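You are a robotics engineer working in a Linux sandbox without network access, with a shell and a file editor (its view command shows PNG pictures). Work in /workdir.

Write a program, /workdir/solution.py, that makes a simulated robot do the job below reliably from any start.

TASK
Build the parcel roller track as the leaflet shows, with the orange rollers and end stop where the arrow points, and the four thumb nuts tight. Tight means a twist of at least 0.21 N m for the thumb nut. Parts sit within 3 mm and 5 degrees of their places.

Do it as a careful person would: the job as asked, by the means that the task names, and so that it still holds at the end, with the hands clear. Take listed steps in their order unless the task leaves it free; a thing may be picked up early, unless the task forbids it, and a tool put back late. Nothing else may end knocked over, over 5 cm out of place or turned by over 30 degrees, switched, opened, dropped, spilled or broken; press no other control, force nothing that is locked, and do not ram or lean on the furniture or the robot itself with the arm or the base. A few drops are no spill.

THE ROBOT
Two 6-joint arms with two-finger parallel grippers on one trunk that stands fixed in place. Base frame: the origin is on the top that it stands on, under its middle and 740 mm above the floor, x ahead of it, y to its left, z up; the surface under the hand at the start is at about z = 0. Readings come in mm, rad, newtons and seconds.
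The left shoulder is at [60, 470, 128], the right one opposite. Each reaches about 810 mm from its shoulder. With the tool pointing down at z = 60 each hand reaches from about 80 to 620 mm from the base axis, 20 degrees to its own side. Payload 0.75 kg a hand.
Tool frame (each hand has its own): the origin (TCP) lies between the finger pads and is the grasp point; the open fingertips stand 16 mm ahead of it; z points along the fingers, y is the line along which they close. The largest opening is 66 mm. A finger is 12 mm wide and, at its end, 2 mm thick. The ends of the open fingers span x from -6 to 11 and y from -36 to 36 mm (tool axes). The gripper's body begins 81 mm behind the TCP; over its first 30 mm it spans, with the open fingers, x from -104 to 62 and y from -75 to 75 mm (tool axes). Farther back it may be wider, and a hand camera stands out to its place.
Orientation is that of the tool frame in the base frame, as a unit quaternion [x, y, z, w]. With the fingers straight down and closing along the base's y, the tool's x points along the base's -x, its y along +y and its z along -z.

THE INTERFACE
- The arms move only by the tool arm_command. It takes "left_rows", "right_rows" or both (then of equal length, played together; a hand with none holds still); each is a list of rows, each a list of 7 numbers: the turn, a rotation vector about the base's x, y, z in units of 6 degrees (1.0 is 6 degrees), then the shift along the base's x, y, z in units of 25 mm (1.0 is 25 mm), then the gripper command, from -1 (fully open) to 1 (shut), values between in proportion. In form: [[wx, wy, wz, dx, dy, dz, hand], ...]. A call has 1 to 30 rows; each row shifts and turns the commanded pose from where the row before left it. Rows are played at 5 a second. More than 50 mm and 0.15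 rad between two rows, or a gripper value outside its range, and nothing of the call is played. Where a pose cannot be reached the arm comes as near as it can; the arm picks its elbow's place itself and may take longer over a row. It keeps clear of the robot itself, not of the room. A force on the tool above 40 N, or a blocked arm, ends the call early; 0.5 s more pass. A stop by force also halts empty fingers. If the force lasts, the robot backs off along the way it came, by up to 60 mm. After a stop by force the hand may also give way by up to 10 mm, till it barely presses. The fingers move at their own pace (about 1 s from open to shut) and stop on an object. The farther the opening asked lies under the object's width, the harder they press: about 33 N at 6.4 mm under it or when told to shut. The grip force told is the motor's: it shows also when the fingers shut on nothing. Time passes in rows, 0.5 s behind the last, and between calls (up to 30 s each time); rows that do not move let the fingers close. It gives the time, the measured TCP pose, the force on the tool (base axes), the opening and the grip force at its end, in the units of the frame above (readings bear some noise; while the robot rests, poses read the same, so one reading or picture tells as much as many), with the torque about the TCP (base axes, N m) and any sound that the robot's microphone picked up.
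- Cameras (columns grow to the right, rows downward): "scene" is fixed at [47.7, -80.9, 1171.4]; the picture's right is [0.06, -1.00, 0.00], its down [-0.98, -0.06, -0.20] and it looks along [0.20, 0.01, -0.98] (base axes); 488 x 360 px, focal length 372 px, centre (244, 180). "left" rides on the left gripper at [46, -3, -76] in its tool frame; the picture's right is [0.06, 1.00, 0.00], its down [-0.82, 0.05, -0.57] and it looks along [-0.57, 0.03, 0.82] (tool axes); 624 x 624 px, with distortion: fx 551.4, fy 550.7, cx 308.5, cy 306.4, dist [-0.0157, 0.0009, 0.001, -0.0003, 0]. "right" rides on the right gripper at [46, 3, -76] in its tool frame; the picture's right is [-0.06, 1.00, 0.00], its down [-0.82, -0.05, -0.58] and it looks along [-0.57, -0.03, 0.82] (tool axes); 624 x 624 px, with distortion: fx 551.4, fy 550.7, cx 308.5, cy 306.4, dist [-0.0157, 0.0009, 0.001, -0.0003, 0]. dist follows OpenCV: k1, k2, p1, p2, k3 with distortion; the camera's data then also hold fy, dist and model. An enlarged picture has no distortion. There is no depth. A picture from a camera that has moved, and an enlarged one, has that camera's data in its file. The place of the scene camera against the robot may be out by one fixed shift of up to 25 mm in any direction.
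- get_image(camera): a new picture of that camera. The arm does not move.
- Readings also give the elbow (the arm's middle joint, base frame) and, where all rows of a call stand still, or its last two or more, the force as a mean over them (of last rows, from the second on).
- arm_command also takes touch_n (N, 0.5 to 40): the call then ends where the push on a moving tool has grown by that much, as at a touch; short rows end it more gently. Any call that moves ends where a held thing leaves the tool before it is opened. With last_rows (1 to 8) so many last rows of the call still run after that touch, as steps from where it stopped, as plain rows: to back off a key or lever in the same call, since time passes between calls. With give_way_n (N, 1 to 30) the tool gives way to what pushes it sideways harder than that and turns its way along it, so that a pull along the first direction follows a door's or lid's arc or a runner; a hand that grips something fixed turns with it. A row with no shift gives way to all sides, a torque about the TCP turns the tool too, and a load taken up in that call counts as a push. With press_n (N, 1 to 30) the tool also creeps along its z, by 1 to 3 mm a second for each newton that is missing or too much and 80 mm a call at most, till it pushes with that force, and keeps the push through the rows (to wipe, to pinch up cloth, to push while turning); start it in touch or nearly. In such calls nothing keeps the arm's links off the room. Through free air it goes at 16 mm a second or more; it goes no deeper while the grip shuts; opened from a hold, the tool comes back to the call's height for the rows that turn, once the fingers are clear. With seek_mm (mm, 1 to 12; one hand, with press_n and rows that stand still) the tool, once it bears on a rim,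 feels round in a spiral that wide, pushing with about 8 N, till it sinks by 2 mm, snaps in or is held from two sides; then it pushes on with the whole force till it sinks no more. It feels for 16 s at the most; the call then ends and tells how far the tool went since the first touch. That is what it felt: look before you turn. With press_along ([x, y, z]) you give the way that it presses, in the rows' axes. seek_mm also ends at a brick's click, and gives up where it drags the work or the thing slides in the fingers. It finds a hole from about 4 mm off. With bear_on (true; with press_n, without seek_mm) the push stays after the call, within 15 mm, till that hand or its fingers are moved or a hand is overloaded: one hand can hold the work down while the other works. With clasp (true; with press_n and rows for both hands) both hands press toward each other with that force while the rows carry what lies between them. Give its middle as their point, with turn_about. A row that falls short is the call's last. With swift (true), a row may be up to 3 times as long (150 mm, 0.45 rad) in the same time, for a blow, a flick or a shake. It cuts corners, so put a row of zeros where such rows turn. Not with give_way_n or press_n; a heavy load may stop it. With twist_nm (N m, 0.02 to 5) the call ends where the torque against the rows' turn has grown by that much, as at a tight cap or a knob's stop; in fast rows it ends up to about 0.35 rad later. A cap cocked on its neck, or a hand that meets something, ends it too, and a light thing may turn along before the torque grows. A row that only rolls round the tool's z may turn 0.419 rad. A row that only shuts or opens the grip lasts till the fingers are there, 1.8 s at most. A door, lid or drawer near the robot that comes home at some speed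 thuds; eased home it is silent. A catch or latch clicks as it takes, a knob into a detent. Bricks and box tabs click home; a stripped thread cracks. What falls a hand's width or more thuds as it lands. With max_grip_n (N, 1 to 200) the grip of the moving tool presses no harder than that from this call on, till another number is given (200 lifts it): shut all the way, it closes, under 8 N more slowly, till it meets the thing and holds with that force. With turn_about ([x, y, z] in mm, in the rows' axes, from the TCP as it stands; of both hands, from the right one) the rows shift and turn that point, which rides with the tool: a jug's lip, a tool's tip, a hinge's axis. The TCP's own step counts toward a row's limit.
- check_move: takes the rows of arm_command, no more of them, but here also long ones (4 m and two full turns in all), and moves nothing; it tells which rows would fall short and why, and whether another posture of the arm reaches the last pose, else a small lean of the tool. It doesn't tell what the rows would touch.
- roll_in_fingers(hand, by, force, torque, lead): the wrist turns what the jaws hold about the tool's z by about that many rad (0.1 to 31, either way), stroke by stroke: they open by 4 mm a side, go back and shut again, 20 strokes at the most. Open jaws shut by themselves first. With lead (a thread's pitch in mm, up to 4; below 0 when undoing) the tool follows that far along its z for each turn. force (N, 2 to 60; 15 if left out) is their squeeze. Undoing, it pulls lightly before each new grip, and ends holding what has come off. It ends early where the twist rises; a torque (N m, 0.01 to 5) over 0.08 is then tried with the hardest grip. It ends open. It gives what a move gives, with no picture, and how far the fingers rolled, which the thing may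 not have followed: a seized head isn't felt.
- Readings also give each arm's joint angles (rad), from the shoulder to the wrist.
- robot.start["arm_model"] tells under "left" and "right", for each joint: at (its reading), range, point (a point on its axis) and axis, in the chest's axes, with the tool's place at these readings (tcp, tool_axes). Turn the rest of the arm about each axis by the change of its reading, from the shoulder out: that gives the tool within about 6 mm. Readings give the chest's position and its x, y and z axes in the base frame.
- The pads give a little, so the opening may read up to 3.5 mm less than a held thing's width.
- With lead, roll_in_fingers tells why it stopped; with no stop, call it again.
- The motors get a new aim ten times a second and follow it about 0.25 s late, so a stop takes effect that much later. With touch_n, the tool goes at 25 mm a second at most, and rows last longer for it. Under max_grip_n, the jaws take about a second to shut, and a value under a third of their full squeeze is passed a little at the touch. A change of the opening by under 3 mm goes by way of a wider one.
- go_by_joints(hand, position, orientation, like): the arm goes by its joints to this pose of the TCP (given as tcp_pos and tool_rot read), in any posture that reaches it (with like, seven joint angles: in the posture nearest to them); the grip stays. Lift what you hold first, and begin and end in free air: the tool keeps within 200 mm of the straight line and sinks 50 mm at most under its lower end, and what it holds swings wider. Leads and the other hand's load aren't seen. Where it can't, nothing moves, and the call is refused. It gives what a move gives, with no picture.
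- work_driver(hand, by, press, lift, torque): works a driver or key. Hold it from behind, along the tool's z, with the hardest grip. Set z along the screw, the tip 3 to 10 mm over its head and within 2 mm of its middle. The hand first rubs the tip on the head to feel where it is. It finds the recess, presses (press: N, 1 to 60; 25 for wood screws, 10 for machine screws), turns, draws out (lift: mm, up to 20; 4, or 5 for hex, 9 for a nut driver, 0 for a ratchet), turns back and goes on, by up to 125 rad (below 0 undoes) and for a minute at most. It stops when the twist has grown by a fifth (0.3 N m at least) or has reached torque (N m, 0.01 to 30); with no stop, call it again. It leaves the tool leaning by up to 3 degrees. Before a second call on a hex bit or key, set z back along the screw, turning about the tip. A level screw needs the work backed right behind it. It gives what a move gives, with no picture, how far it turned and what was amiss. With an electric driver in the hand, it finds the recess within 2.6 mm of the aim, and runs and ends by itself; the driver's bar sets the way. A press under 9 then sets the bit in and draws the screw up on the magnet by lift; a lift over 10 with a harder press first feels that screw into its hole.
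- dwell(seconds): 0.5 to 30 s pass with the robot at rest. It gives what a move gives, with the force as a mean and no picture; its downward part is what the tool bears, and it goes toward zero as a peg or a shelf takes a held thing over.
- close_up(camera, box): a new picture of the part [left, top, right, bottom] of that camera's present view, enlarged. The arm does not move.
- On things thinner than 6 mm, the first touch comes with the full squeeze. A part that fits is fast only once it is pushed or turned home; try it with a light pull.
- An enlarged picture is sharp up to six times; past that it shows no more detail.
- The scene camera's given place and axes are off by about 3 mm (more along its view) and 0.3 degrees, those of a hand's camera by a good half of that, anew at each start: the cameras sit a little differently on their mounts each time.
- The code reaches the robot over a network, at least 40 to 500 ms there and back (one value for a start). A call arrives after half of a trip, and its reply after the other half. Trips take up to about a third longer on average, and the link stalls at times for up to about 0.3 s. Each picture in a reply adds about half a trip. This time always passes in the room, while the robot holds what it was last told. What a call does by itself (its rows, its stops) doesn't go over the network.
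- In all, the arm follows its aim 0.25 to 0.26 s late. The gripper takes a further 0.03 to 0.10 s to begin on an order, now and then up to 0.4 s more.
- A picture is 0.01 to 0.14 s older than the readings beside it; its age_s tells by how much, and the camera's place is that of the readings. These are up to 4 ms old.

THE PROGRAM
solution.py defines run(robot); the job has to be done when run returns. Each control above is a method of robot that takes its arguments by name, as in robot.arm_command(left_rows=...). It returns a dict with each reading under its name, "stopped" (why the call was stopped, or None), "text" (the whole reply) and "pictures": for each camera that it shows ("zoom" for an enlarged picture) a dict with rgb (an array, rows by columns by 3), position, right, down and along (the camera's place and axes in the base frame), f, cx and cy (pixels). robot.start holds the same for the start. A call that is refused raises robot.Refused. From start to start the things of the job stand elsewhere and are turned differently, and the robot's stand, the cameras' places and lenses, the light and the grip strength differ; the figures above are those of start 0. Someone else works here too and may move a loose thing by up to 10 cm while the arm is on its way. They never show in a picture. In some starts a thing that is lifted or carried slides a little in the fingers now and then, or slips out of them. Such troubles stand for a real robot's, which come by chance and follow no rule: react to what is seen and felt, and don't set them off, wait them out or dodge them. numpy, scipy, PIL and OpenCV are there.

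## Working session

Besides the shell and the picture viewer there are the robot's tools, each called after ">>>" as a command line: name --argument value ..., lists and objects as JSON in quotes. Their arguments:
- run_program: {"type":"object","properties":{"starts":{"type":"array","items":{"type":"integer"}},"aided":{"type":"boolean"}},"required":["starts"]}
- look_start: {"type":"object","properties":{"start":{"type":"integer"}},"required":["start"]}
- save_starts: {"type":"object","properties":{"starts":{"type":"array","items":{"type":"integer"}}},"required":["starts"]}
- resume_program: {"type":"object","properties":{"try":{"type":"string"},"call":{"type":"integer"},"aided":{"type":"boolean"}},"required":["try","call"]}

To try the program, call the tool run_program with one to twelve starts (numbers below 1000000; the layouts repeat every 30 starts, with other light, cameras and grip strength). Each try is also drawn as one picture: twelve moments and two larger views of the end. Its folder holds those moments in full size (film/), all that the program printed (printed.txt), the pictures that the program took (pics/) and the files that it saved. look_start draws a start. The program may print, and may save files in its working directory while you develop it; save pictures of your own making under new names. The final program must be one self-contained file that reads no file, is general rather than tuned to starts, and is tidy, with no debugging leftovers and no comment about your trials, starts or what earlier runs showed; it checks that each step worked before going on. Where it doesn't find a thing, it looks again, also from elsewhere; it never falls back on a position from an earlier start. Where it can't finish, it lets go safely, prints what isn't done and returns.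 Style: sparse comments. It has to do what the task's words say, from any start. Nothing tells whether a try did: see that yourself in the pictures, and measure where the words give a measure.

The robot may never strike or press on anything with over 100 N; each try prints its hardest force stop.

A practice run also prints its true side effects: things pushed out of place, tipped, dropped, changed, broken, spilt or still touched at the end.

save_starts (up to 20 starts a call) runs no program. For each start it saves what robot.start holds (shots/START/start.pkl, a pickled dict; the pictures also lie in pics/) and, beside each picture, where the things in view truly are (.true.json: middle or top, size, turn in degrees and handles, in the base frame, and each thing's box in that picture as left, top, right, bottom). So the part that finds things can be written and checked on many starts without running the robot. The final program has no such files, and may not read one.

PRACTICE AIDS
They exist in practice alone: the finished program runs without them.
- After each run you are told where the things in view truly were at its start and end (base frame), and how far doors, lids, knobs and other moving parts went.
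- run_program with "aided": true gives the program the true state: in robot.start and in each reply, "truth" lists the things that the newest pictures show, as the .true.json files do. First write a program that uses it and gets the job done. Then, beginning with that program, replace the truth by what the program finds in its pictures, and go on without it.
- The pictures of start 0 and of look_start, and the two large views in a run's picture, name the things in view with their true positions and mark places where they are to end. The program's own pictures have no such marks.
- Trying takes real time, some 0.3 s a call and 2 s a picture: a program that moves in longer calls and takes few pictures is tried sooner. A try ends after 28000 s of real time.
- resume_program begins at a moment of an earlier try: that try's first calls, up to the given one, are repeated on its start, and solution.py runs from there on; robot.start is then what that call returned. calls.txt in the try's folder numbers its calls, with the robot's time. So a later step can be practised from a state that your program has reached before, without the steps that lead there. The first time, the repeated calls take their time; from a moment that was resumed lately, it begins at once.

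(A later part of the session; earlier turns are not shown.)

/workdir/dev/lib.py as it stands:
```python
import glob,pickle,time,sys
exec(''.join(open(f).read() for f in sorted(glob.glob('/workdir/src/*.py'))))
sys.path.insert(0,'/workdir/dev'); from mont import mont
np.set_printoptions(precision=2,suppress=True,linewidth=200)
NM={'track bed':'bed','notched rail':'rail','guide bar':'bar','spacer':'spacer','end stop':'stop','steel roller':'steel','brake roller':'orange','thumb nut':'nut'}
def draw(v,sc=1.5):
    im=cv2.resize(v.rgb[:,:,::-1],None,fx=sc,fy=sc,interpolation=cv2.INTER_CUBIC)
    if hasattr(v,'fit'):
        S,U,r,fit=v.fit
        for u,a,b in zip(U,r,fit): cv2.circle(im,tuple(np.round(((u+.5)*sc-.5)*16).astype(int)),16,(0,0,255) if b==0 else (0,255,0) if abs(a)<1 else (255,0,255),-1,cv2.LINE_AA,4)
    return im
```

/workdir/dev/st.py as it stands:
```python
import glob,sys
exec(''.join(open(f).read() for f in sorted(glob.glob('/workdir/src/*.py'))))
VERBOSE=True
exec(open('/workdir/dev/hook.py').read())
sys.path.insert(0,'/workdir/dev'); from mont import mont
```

```bash
cd /workdir; sed -n 1,330p src/i_job.py
```

```text
# ---------------------------------------------------------------- the job

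# Small shifts to try when a part has caught on a stud.
DITHER = [shift(*d) for d in .8 * np.array([[0, 0], [0, 0], [1, 0], [-.8, .6], [.3, -1], [.3, 1], [-.8, -.6]])]


class Job(Rig):
    def __init__(self, robot):
        super().__init__(robot)
        self.move, self.bed_astray = None, False

    # ------------------------------------------------------------ finding

    def park(self):
        for arm in self.arms:
            if self.world.bed.found:
                self.travel(arm, arm.aside(PI / 2, 230, 270))
            else:
                self.swing(arm, arm.aside(PI / 2, 230, 270))

    def review(self, view, part):
        """Fits the parts to a picture; tells whether it shows this loose part at or near its pose."""
        world = self.world
        if part.kind == 'nut':
            world.turn_faces(view, part)
        n, share = world.observe(view).get(part, (0, 0))
        if share < .5 and part.holder is None and world.acquire_lying(view, part, part.T, max(.66, share + .25)):
            return True
        return share > .35 and n >= 15

    def survey(self):
        """Finds the parts, and learns from them where the arms and cameras truly are."""
        world = self.world
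        self.park()
        for _ in range(3):
            overview = self.overview()
            discover(world, overview)
            if world.bed.found:
                break
        else:
            raise Trouble('the track bed is not to be seen')
        find_leaflets(world, overview)
        views = []
        for arm in self.arms:
            own = np.array([p.T[:3, 3] for p in world.known() if (p.T - world.bed.T)[1, 3] * arm.side > 0] or [world.bed.T[:3, 3]])
            middle = world.bed.T[:3, 3] * [1, 1, 0]
            targets = [middle, middle, middle + [0, 70 * arm.side, 0], own.mean(0), own[(own[:, 1] * arm.side).argmax()] - [0, 60 * arm.side, 0],
                       middle + [120, 100 * arm.side, 0], middle]
            count = 0
            for target in targets * 2:
                view = self.calibrate(arm, target, count)
                views += [view] * bool(view)
                count += bool(view)
                if count == len(targets):
                    break
            else:
                raise Trouble('the %s camera does not show the parts' % arm.name)
            self.make_way(arm)
        world.refit(views + [overview])
        discover(world, overview)
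        find_leaflets(world, overview)

    def calibrate(self, arm, target, count):
        """Looks at the target from where that tells most about the arm."""
        world, space = self.world, Space(self.world, arm)
        A = space.viewpoints(target, (420,) if count == 0 else (280, 350), 70 if count < 2 else 40)
        A = A[np.random.default_rng(len(A)).permutation(len(A))[:120]]
        if not len(A):
            return None
        gains = []
        for a in A:
            T, G = world.frame(arm, {arm.name: a})
            D = inv(adjoint(T)) @ (G - world.frame(world.bed)[1]) / doubt(.5, .5, .002, .002)[:, None]
            gains.append(np.linalg.slogdet(np.eye(6) + D @ world.P @ D.T)[1] * (count > 0) - .3 * abs(a - arm.a).max()
                         - 8 * (1 + T[2, 2]) * (count == 0))
        try:
            self.travel(arm, A[np.argmax(gains)])
        except Trouble:
            return None
        view, saved = self.look(arm), world.save()
        if count == 0:
            world.aim(view)
        if mean_share(world.observe(view, limit=12 if count < 3 else 6)) < .5:
            world.restore(saved)
            return None
        return view

    def aim_at(self, target, distances, arm):
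        """Brings a hand's camera to look at a spot from a new side."""
        self.grip(arm, 66)
        A = Space(self.world, arm, alone=True).viewpoints(target, distances, 30)
        A = A[abs(A - arm.a).max(1) > .3]
        if len(A):
            goal = A[np.argmin(4 * self.eye(arm, A)[:, 2, 2] + .4 * abs(A - arm.a).max(1))]
            self.clear_for(arm, goal[None])
            self.travel(arm, goal)

    def look_at(self, target, distances):
        arm = min(self.arms, key=lambda a: norm(a.shoulder[:2] - target[:2]))
        self.aim_at(target, distances, arm)
        return self.look(arm)

    def verify(self, part):
        """Looks at a loose part from near by, and gives it up if it is not there."""
        self.world.blur(part, doubt(1.5, 0, 0, 1 / part.shape.size))
        if not any(self.review(self.look_at(self.world.where(part)[:3, 3], d), part) for d in ((280, 340), (240, 400))):
            self.world.lose(part)
            part.found = False

    def find_on_bed(self, part):
        """Looks whether a part that has left the fingers lies in one of its places, or hangs over it on the studs."""
        world, last = self.world, self.world.where(part)
        for goal in self.open_goals(part.kind):
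            T = world.where(world.bed) @ goal
            if part.lost and norm((T - last)[:2, 3]) < 60:
                view = self.look_at(T[:3, 3], (280, 340))
                world.jostle()
                world.observe(view)
                tilts = [shift(z=STUD_STEP - goal[2, 3] - STUD_X * abs(p)) @ turn('y', p) for p in (0, .025, -.025, .05, -.05)]
                nudges = [np.eye(4)] + tilts[:{'rail': 5, 'bar': 5, 'stop': 1, 'spacer': 1}.get(part.kind, 0)]
                if world.acquire([view], part, lambda D: world.put(part, T @ D, world.bed, doubt(1, 1.5, .01, .01)), nudges, .66):
                    part.seat = goal
                    part.goal = goal if part.off_seat() < 2.8 else None

    def search(self, kind):
        """Looks for missing parts of a kind: where they were last, then from above, then all over the table."""
        world = self.world

        def missing():
            return [p for p in world.of(kind) if p.lost]

        def scan(x, y, distances=(330, 400)):
            view = self.look_at(np.array([x, y, 0.]), distances)
            world.observe(view)
            area = np.clip([[x - 220, x + 220], [y - 220, y + 220]], *np.array(AREA).T[..., None])
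            for part in discover(world, view, area, [kind]):
                self.verify(part)

        for part in missing():
            if part.found and kind != 'nut':
                self.find_on_bed(part)
            for distances in ((330, 380), (420, 480)) * part.found:
                if part.lost:
                    scan(*world.where(part)[:2, 3], distances)
        if missing():
            self.park()
            view = self.overview()
            world.observe(view)
            for part in discover(world, view, kinds=[kind]):
                self.verify(part)
            spots = np.array([[x, y, 0.] for y in (0, -170, 170, -340, 340, 500, -480) for x in (140, 320, 500)])
            racks = [T[:3, 3] for shape, T in world.fixtures() if shape is RACK and kind in ROLLERS]
            for x, y, _ in racks[::2] + sorted(spots, key=lambda X: coverage(world, view, X)):
                if missing():
                    scan(x, y)
        if missing():
            world.ruled_out = []
            raise Trouble('a %s is not to be found' % NAMES[kind])

    def relocate(self):
        self.park()
        if not find_bed(self.world, self.overview()):
            raise Trouble('the track bed is not to be seen')
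        self.bed_astray = False

    # ------------------------------------------------------------ carrying

    def clear_for(self, arm, A, reach=80):
        """Moves the other arm away if it is near any of these postures, or within reach of the fingers."""
        centres, radii = arm.balls(A)
        centres = np.concatenate([centres, apply(arm.tool(A), [[0, 0, -30]])], 1)
        there, sizes = Space(self.world, arm).other
        if (norm(centres[:, :, None] - there) - np.r_[radii, max(reach, 80)][:, None] - sizes).min() < 45:
            self.make_way(self.world.other(arm))

    def sight(self, move):
        """Looks at the part from the hand that is to take it; gives the pose to grip it in."""
        world, arm, part = self.world, move.arm, move.part
        planned = world.where(part) @ move.spin @ move.grasp
        world.blur(part, doubt(1, 0, 0, .5 / part.shape.size))
        if not self.review(self.look(arm), part):
            world.lose(part)
            raise Trouble('the %s is not where it was' % NAMES[part.kind])
        T = world.where(part) @ move.spin @ move.grasp
        moved = norm((T - planned)[:3, 3])
        if moved > 25 or np.isinf(Space(world, arm, part, alone=True).site_costs(T[None], GRIPS[part.kind][0] + PICK_GAP - 2, 40)[0]):
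            raise Trouble('the %s has to be taken another way' % NAMES[part.kind])
        return T

    def pick(self, move):
        world, arm, part = self.world, move.arm, move.part
        width, tips, _ = GRIPS[part.kind]
        T = world.where(part) @ move.spin @ move.grasp
        above = arm.solve(shift(z=LIFT) @ T)
        self.clear_for(arm, above[None], part.shape.size)
        arm.squeeze = -1.
        self.travel(arm, above)
        self.glide(arm, shift(z=LIFT - 8) @ T)
        T = self.sight(move)
        self.grip(arm, width + PICK_GAP)
        points, over = np.array([[-30., 0, 16], [30, 0, 16]]), shift(z=part.shape.hi[2] - tips + 8)
        self.glide(arm, over @ T)
        T = self.sight(move)
        if self.miss(arm, over @ T, points) > 2:
            self.settle(arm, over @ T, points, 2, 4)
        self.glide(arm, shift(z=6) @ T, 6)
        self.settle(arm, T, points, .8, 4)
        self.grip(arm, 0)
        if not width - 4.5 < arm.width < width + 2:
            part.lost = True
            raise Trouble('the fingers missed the %s' % NAMES[part.kind])
        on_bed, T = part.holder is world.bed, world.where(part) @ move.spin
        part.origin = part.origin if on_bed else T
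        world.put(part, T, arm, doubt(1, 1, .006, .006))
        arm.held = part
        if on_bed:
            self.withdraw(arm)
        else:
            self.rise(arm, LIFT)
        if not arm.held:
            raise Trouble('the %s sticks' % NAMES[part.kind])
        self.follow([self.look(arm)], part)

    def withdraw(self, arm):
        """Lifts a hand straight up, clear of the studs. It lets go of a part that sticks."""
        for _ in range(12):
            T = arm.tool()
            if T[2, 3] > 120:
                break
            self.glide(arm, shift(z=14) @ T, 7, touching=True)
            if arm.held and arm.tool()[2, 3] < T[2, 3] + 6:
                self.glide(arm, T, 7, touching=True)
                self.abandon(arm)

    def abandon(self, arm):
        """Opens the fingers; where the part then lies has to be found out."""
        part = arm.held
        self.release(arm, None, self.world.where(part))
        self.world.lay(part, part.T * [[1], [1], [0], [1]])
        part.lost = True

    def follow(self, views, part):
        """Fits pictures of a held part, which may have slid in the fingers."""
        world, built = self.world, []
        for view in views:
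            result = world.observe(view, [p for p in world.known() if p is not part])
            built += [result[p] for p in world.built() if p in result]
        if len(views) > 1 and sum(n * (s - .3) for n, s in built) < 0:
            self.bed_astray = True
            raise Trouble('the track bed is not where it was')
        if world.track(views, part) < .3:
            raise Trouble('the %s is not to be seen in the fingers' % NAMES[part.kind])

    def seat(self, move):
        """Where the part belongs on the bed; a roller goes by the rails as they lie."""
        if move.part.kind not in ROLLERS:
            return move.end
        x = move.goal[0, 3]
        a, b = sorted((apply(p.T, [x * np.sign(p.T[0, 0]), 0, 0]) for p in self.world.of('rail')), key=lambda X: X[1])
        return flat(*(a + b)[:2] / 2, 0, np.arctan2(a[0] - b[0], b[1] - a[1])) @ shift(-x) @ move.end

    def target(self, z):
        """The tool pose that holds the part right over its place, at height z."""
        world, move = self.world, self.move
        return world.where(world.bed) @ shift(z=z - move.end[2, 3]) @ self.seat(move) @ inv(move.part.T)

    def heights(self):
        """How high the two ends of the held part are."""
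        part = self.move.part
        return apply(self.world.where(part), key_points(part.kind)[:2])[:, 2]

    def watch(self, touched=False):
        arm, part = self.move.arm, self.move.part
        if touched:
            self.world.blur(self.world.bed, doubt(.7, 0, 0, .003))
        X = np.vstack([key_points(part.kind) + d for d in 45 * np.r_[np.eye(3), -np.eye(3)]])
        self.follow(self.look_together(arm, apply(self.world.where(part), X)), part)

    def enter(self, arm, part):
        """Brings the held part onto the studs or into the notches."""
        entry = entry_height(part.kind)

        def settle(z, tolerance, tries=8, aside=np.eye(4)):
            self.settle(arm, aside @ self.target(entry + z), apply(part.T, key_points(part.kind)), tolerance, tries)

        above = arm.solve(self.target(entry + HOVER))
        self.clear_for(arm, np.array([above, arm.solve(self.target(self.move.end[2, 3]))]), part.shape.size)
        self.travel(arm, above)
        self.glide(arm, self.target(entry + HOVER - 6))
        self.post_watcher(arm, part)
        for aside in DITHER:
            self.world.jostle()
            settle(9, 1.5)
            for _ in range(4):
                self.watch()
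                if self.miss(arm, self.target(self.heights().mean()), apply(part.T, key_points(part.kind))) < 2.5:
                    break
                settle(8, 1.)
            settle(5.5, 1.2, 3, aside)
            settle(2.5, .7, 7, aside)
            if part.kind == 'nut':
                if self.start_thread(arm):
                    return
            else:
                self.glide(arm, aside @ self.target(entry - 7), 3, touching=True)
                self.watch(touched=True)
                if self.heights().max() < entry - 3.5 and np.ptp(self.heights()) < 4.5:
                    return
            self.rise(arm, entry + 12 - self.heights().min())
        raise Trouble('the %s does not go in' % NAMES[part.kind])

    def pass_step(self, arm, part):
        """Lowers the held part over the step of the studs; where it catches, it is stirred round."""
        for radius in 0, 1.3, 2, 1.6, 2.6:
            self.glide(arm, self.target(STUD_STEP + 2.5), 3, touching=True)
            if radius:
                self.stir(arm, self.target(STUD_STEP - 5), radius)
            else:
                self.glide(arm, self.target(STUD_STEP - 5), 2, touching=True)
            self.watch(touched=True)
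            if self.heights().max() < STUD_STEP - 1.3:
                return
        raise Trouble('the %s does not go down' % NAMES[part.kind])

    def lower(self, arm, part):
        bottom = self.move.end[2, 3]
        for _ in range(3):
            z = self.heights().mean()
```

```bash
cd /workdir; sed -n 330,600p src/i_job.py
```

```text
            z = self.heights().mean()
            for z in [*np.linspace(z, bottom + 3, max(0, int((z - bottom + 5) / 9)) + 1)[1:], bottom + .3, bottom - .3, bottom - 1.5]:
                if self.heights().mean() < bottom + 1.2:
                    return
                self.glide(arm, self.target(z), 5, touching=True)
                if self.heights().mean() > z + 6:
                    break
            if self.heights().mean() < bottom + 1.2:
                return
            self.rise(arm, 2)
            self.watch(touched=True)
        raise Trouble('the %s does not go down' % NAMES[part.kind])

    def release(self, arm, holder, T):
        part = arm.held
        self.grip(arm, GRIPS[part.kind][0] + PLACE_GAP)
        self.world.put(part, T, holder, doubt(1, .5, .5 / part.shape.size, 1 / part.shape.size))
        arm.held = None

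    def place(self, move):
        world, arm, part = self.world, move.arm, move.part
        if arm.held:
            self.enter(arm, part)
            if part.kind not in ROLLERS + ('nut',):
                self.pass_step(arm, part)
            if part.kind != 'nut':
                self.lower(arm, part)
            self.leave(move)
        if part.kind == 'nut':
            self.fasten(move)
        self.rise(arm, max(entry_height(part.kind) + HOVER - 5 - part.seat[2, 3], 30))
        self.grip(arm, 66)
        self.confirm(arm, part)
        part.goal, self.move = move.goal, None

    def leave(self, move):
        """Lets go of a part in its place; a nut is still at the top of its thread."""
        world, part = self.world, move.part
        part.seat = self.seat(move)
        z = np.clip(world.where(part)[2, 3], STUD_TOP - 3.5, STUD_TOP - 2) if part.kind == 'nut' else part.seat[2, 3]
        self.release(move.arm, world.bed, shift(z=z - part.seat[2, 3]) @ world.where(world.bed) @ part.seat)

    def confirm(self, arm, part):
        """Looks whether a part that was just let go sits in its place."""
        world = self.world
        world.jostle()
        for distances in None, (230, 280), (330, 380):
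            if distances:
                self.aim_at(world.where(part)[:3, 3], distances, arm)
            if part.kind == 'nut':
                world.blur(part, doubt(0, 1.5, 0, 0))
            if self.review(self.look(arm), part):
                break
        else:
            part.lost = part.kind != 'nut'
            raise Trouble('the %s is not to be seen in its place' % NAMES[part.kind])
        if part.off_seat() > 2.8:
            raise Trouble('the %s does not sit in its place' % NAMES[part.kind])

    def set_down(self, move):
        """Lays the held part on the table."""
        world, arm, part = self.world, move.arm, move.part
        above = arm.solve(shift(z=LIFT) @ move.end @ inv(part.T))
        self.clear_for(arm, above[None], part.shape.size)
        self.travel(arm, above)
        self.glide(arm, shift(z=30) @ move.end @ inv(part.T))
        self.follow([self.look(arm)], part)
        T = move.end @ inv(part.T)
        for z in 12, 4:
            self.glide(arm, shift(z=z) @ T, 6)
        for z in 0, -1, -2:
            if arm.tool()[2, 3] > T[2, 3] + .7:
                self.glide(arm, shift(z=z) @ T, 4, touching=True)
        self.release(arm, None, move.end)
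        world.lay(part, move.end)
        self.rise(arm, LIFT - 8)
        self.grip(arm, 66)
        self.move = None
        if not self.review(self.look(arm), part):
            world.lose(part)

    # ------------------------------------------------------------ the nuts

    def start_thread(self, arm):
        """Sets the held nut on the stud and turns it; tells whether it then holds against a light pull."""
        nut = pose(R=arm.drive.command[:3, :3]) @ arm.held.T
        rows = [np.zeros(6)] * 6 + [np.r_[-nut[:3, 2] * .13 / (6 * DEG), 0, 0, 0]] * 16
        self.send(arm, rows, press_n=3, turn_about=nut[:3, 3].tolist())
        z = self.world.where(arm.held)[2, 3]
        self.send(arm, np.zeros((7, 6)), press_n=4, press_along=nut[:3, 2].tolist())
        return self.world.where(arm.held)[2, 3] < min(z + 2.5, STUD_TOP + .5)

    def fasten(self, move):
        """Runs a started nut down, stroke by stroke, and tightens it."""
        world, arm, nut = self.world, move.arm, move.part
        wide = GRIPS['nut'][0] + 10

        def posture(height, roll=None):
            a = arm.solve(world.where(world.bed) @ shift(z=height) @ nut.seat @ move.grasp)
            return a if roll is None else np.r_[a[:5], roll]

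        rolls = np.arange(*arm.limits[:, 5], .1)
        fingers, rest = Space(world, arm, nut).clearance(np.array([posture(0, r) for r in rolls]), wide)
        blocked, middle = rolls[(fingers < .5) | (rest < 6)], posture(0)[5] + 1.6
        first = max(blocked[blocked < middle - 1], default=rolls[0]) + .15
        last = min(blocked[blocked > middle + 1], default=rolls[-1]) - .15
        seated, axis = False, np.array([[0, 0, 12.]])
        if norm((arm.tool() - world.where(nut))[:2, 3]) > 8:
            self.clear_for(arm, posture(35)[None])
            self.travel(arm, posture(35))
        for _ in range(30):
            height = max(0, (nut.T - nut.seat)[2, 3])
            self.grip(arm, wide)
            self.glide(arm, arm.tool(posture(height + 18, arm.a[5])))
            self.roll(arm, first - arm.a[5])
            self.settle(arm, arm.tool(posture(height + 13, first)), axis, 1.8, 4)
            self.settle(arm, arm.tool(posture(height, first)), axis, .8, 5)
            if seated and self.tighten(arm, last - first):
                nut.T = shift(z=-min(height, 1)) @ nut.T
                self.grip(arm, wide)
                return
            if not seated:
                self.grip(arm, GRIPS['nut'][0] - 3)
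                stopped = self.roll(arm, last - first, twist_nm=.1)
            if arm.width < GRIPS['nut'][0] - 5:
                nut.lost = True
                raise Trouble('the nut is not on its stud')
            drop = PITCH * (arm.a[5] - first) / (2 * PI)
            nut.T = shift(z=-min(drop, height)) @ nut.T
            seated = not seated and stopped or height - drop < -.3
        raise Trouble('a nut does not get tight')

    def tighten(self, arm, room):
        """Turns the nut slowly with the hardest grip; tells whether the twist got high enough."""
        self.grip(arm, 0)
        if not self.roll(arm, min(room - .4, 1.5), .025, twist_nm=.2):
            return False
        twists = []
        while len(twists) < 12 and max(twists, default=0) < FIRM:
            self.roll(arm, .02)
            twists.append(arm.twist)
        return max(twists) > TIGHT + .08

    # ------------------------------------------------------------ the order of work

    def recover(self):
        """After a mishap: notes what the hands still hold, and lifts them clear."""
        move = self.move
        for arm in self.arms:
            part = arm.held
            if part and arm.width < GRIPS[part.kind][0] - 6:
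                if part.kind == 'nut' and move.goal is not None and norm((arm.tool() - self.target(STUD_TOP))[:3, 3]) < 5:
                    self.leave(move)
                else:
                    self.abandon(arm)
            if not arm.held and arm.squeeze > -.9:
                self.grip(arm, min(arm.width + 10, 66) if arm.width > 5 else 20)
            self.withdraw(arm)
        if move and move.arm.held:
            move.failures += 1
            if move.failures > 1 and move.part.origin is not None:
                self.turn_back(move)
        elif move and not (move.part.kind == 'nut' and move.part.holder is self.world.bed and not move.part.lost):
            self.move = None

    def turn_back(self, move):
        move.end, move.goal = move.part.origin, None

    def step(self, kind):
        if self.bed_astray:
            self.relocate()
        if self.move is None:
            self.search(kind)
            goals = self.open_goals(kind)
            if not goals:
                return
            try:
                self.move = next_move(self.world, kind, goals)
            except Trouble:
                for part in self.world.of(kind):
                    if part.goal is None:
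                        self.verify(part)
                raise
            self.pick(self.move)
        if self.move.goal is None:
            self.set_down(self.move)
        else:
            self.place(self.move)

    def open_goals(self, kind):
        return [g for g in GOALS[kind] if not any(p.goal is g for p in self.world.of(kind))]

    def build(self):
        for kind in GOALS:
            troubles, upset = 0, False
            while self.open_goals(kind):
                try:
                    if upset:
                        self.recover()
                    upset = False
                    self.step(kind)
                except Trouble as trouble:
                    troubles, upset = troubles + 1, True
                    if troubles > 6 + 2 * COUNT[kind]:
                        raise
                    print('Trying again:', trouble)

    def put_back(self):
        self.recover()
        if self.move and self.move.arm.held:
            self.turn_back(self.move)
            self.set_down(self.move)

    def let_go(self):
        """Lowers what a hand still holds until it rests on something."""
        for arm in self.arms:
            if arm.held:
                height = apply(self.world.where(arm.held), arm.held.shape.skin)[:, 2].min()
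                self.send(arm, [[0, 0, 0, 0, 0, -.1]] * max(1, int(height / 2.5)), touch_n=10)
                self.abandon(arm)
                self.withdraw(arm)

    def inspect(self):
        world = self.world
        if len(world.built()) > 1:
            view = self.look_at(world.where(world.bed)[:3, 3], (360, 420))
            world.jostle()
            for part, (n, share) in world.observe(view).items():
                if part.goal is not None and n > 40 and (share < .15 or part.off_seat() > 3):
                    part.goal = None

    def finish(self):
        """Puts down what is still held, looks the work over and clears the hands away; gives the parts not in place."""
        for action in self.put_back, self.let_go, self.inspect, self.park:
            try:
                action()
            except Trouble as trouble:
                print('While clearing away:', trouble)
        return [NAMES[p.kind] for p in self.world.parts[1:] if p.goal is None]


def run(robot):
    job = Job(robot)
    try:
        job.survey()
        job.build()
    except Trouble as trouble:
        print('Giving up:', trouble)
    left = job.finish()
    print('Not done: ' + ', '.join(left) if left else 'Done: the track is built and its nuts are tight.')
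```

```bash
cd /workdir; ls runs | tail -16; ls runs/030_start14 | head -30; ls shots | head -40; cat dev/t30.py; cat dev/t6.py
```

```text
028_start9
029_start10
029_start11
030_start10
030_start11
030_start12
030_start13
030_start14
030_start15
030_start16
030_start17
030_start18
030_start19
030_start20
030_start9
031_start14
calls.txt
film
film.png
log.txt
moves.pkl
pics
printed.txt
snap
solution.py
state_0042_rail.pkl
state_0088_rail.pkl
state_0107_rail.pkl
state_0156_steel.pkl
state_0188_steel.pkl
state_0221_steel.pkl
state_0258_steel.pkl
state_0296_steel.pkl
state_0329_orange.pkl
state_0372_orange.pkl
state_0407_bar.pkl
state_0415_bar.pkl
state_0456_bar.pkl
state_0463_bar.pkl
state_0508_stop.pkl
state_0543_spacer.pkl
state_0577_spacer.pkl
state_0613_nut.pkl
state_0805_nut.pkl
state_0914_nut.pkl
state_1035_nut.pkl
0
1
10
11
12
13
14
15
16
17
18
19
2
20
21
22
23
24
25
26
27
28
29
3
4
5
6
7
8
9
exec(open('/workdir/dev/st.py').read())
for run,kind in (('030_start16','stop'),('030_start14','nut'),('030_start20','stop')):
    J,n=load(glob.glob('/workdir/runs/%s/state_*_end.pkl'%run)[0]); W=J.world
    print(run,'leaflet',W.leaflets[1][:3,3],'bed',W.bed.T[:2,3])
    part=[p for p in W.of(kind) if p.goal is None][0]; print(' part',part.T[:3,3],yaw_of(part.T)/DEG)
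    for arm in J.arms:
        print(' ',arm.name,'pick',pick_options(W,arm,part)[0].round(1),'\n   place',place_options(W,arm,kind,J.open_goals(kind)[0])[0].round(1))
exec(open('/workdir/dev/lib.py').read())
import json
def truth_world(n):
    S=pickle.load(open('shots/%d/start.pkl'%n,'rb')); W=World(S); tr=[]
    for c in('scene','left','right'):
        J=json.load(open('shots/%d/pics/000_%s.true.json'%(n,c))); J=J if isinstance(J,list) else J['things']
        for t in J:
            if not any(t['name']==q['name'] and t['centre']==q['centre'] for q in tr): tr.append(t)
    for t in tr:
        k=NM[t['name']]; p=[p for p in W.of(k) if p.lost][0]
        W.lay(p,flat(*t['centre'][:2],t['centre'][2],(t['yaw']+90*(k in ROLLERS+('stop',)))*DEG)); p.found=True
    W.fixtures(); r=min(W.of('steel','orange'),key=lambda p:p.lost); mid=r.T[1,3]-390*np.sign(r.T[1,3]); x=min(p.T[0,3] for p in W.of('steel','orange') if not p.lost)
    foot=487 if any(abs(p.T[0,3]-v)<3 for p in W.of('steel','orange') if not p.lost for v in (207,)) or min(p.T[0,3] for p in W.of('orange') if not p.lost or True) in range(260,270) else 537
    W.leaflets=[shift(foot,mid+y)@turn('y',.58) for y in(-790,0,790)]; W.back=foot
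    return W
if __name__=='__main__':
  for n in eval(sys.argv[1]):
    W=truth_world(n); out=[]; t=time.time(); W.fixtures()
    for kind,goals in GOALS.items():
        goals=list(goals)
        while goals and any(p.goal is None and not p.lost for p in W.of(kind)):
            try: m=next_move(W,kind,goals)
            except Trouble as e: out.append('FAIL-'+kind); break
            tilt=lambda T: np.arccos(-T[2,2])/DEG
            if m.goal is None: W.lay(m.part,m.end); out.append('RELAY-%s(%d,%d)%.0f'%(kind[:3],*m.end[:2,3],m.cost))
            else:
                W.put(m.part,W.bed.T@m.end,W.bed,np.zeros(6)); m.part.goal=m.goal; goals=[g for g in goals if g is not m.goal]
                if m.cost>9: out.append('%s%s:%.0f/%.0f°'%(kind[:3],m.arm.name[0],m.cost,tilt(m.end@m.grasp)))
    print(n,'%.0fs'%(time.time()-t),'bed %d,%d'%tuple(W.bed.T[:2,3]),'back %d'%W.back,' '.join(out),flush=True)
```

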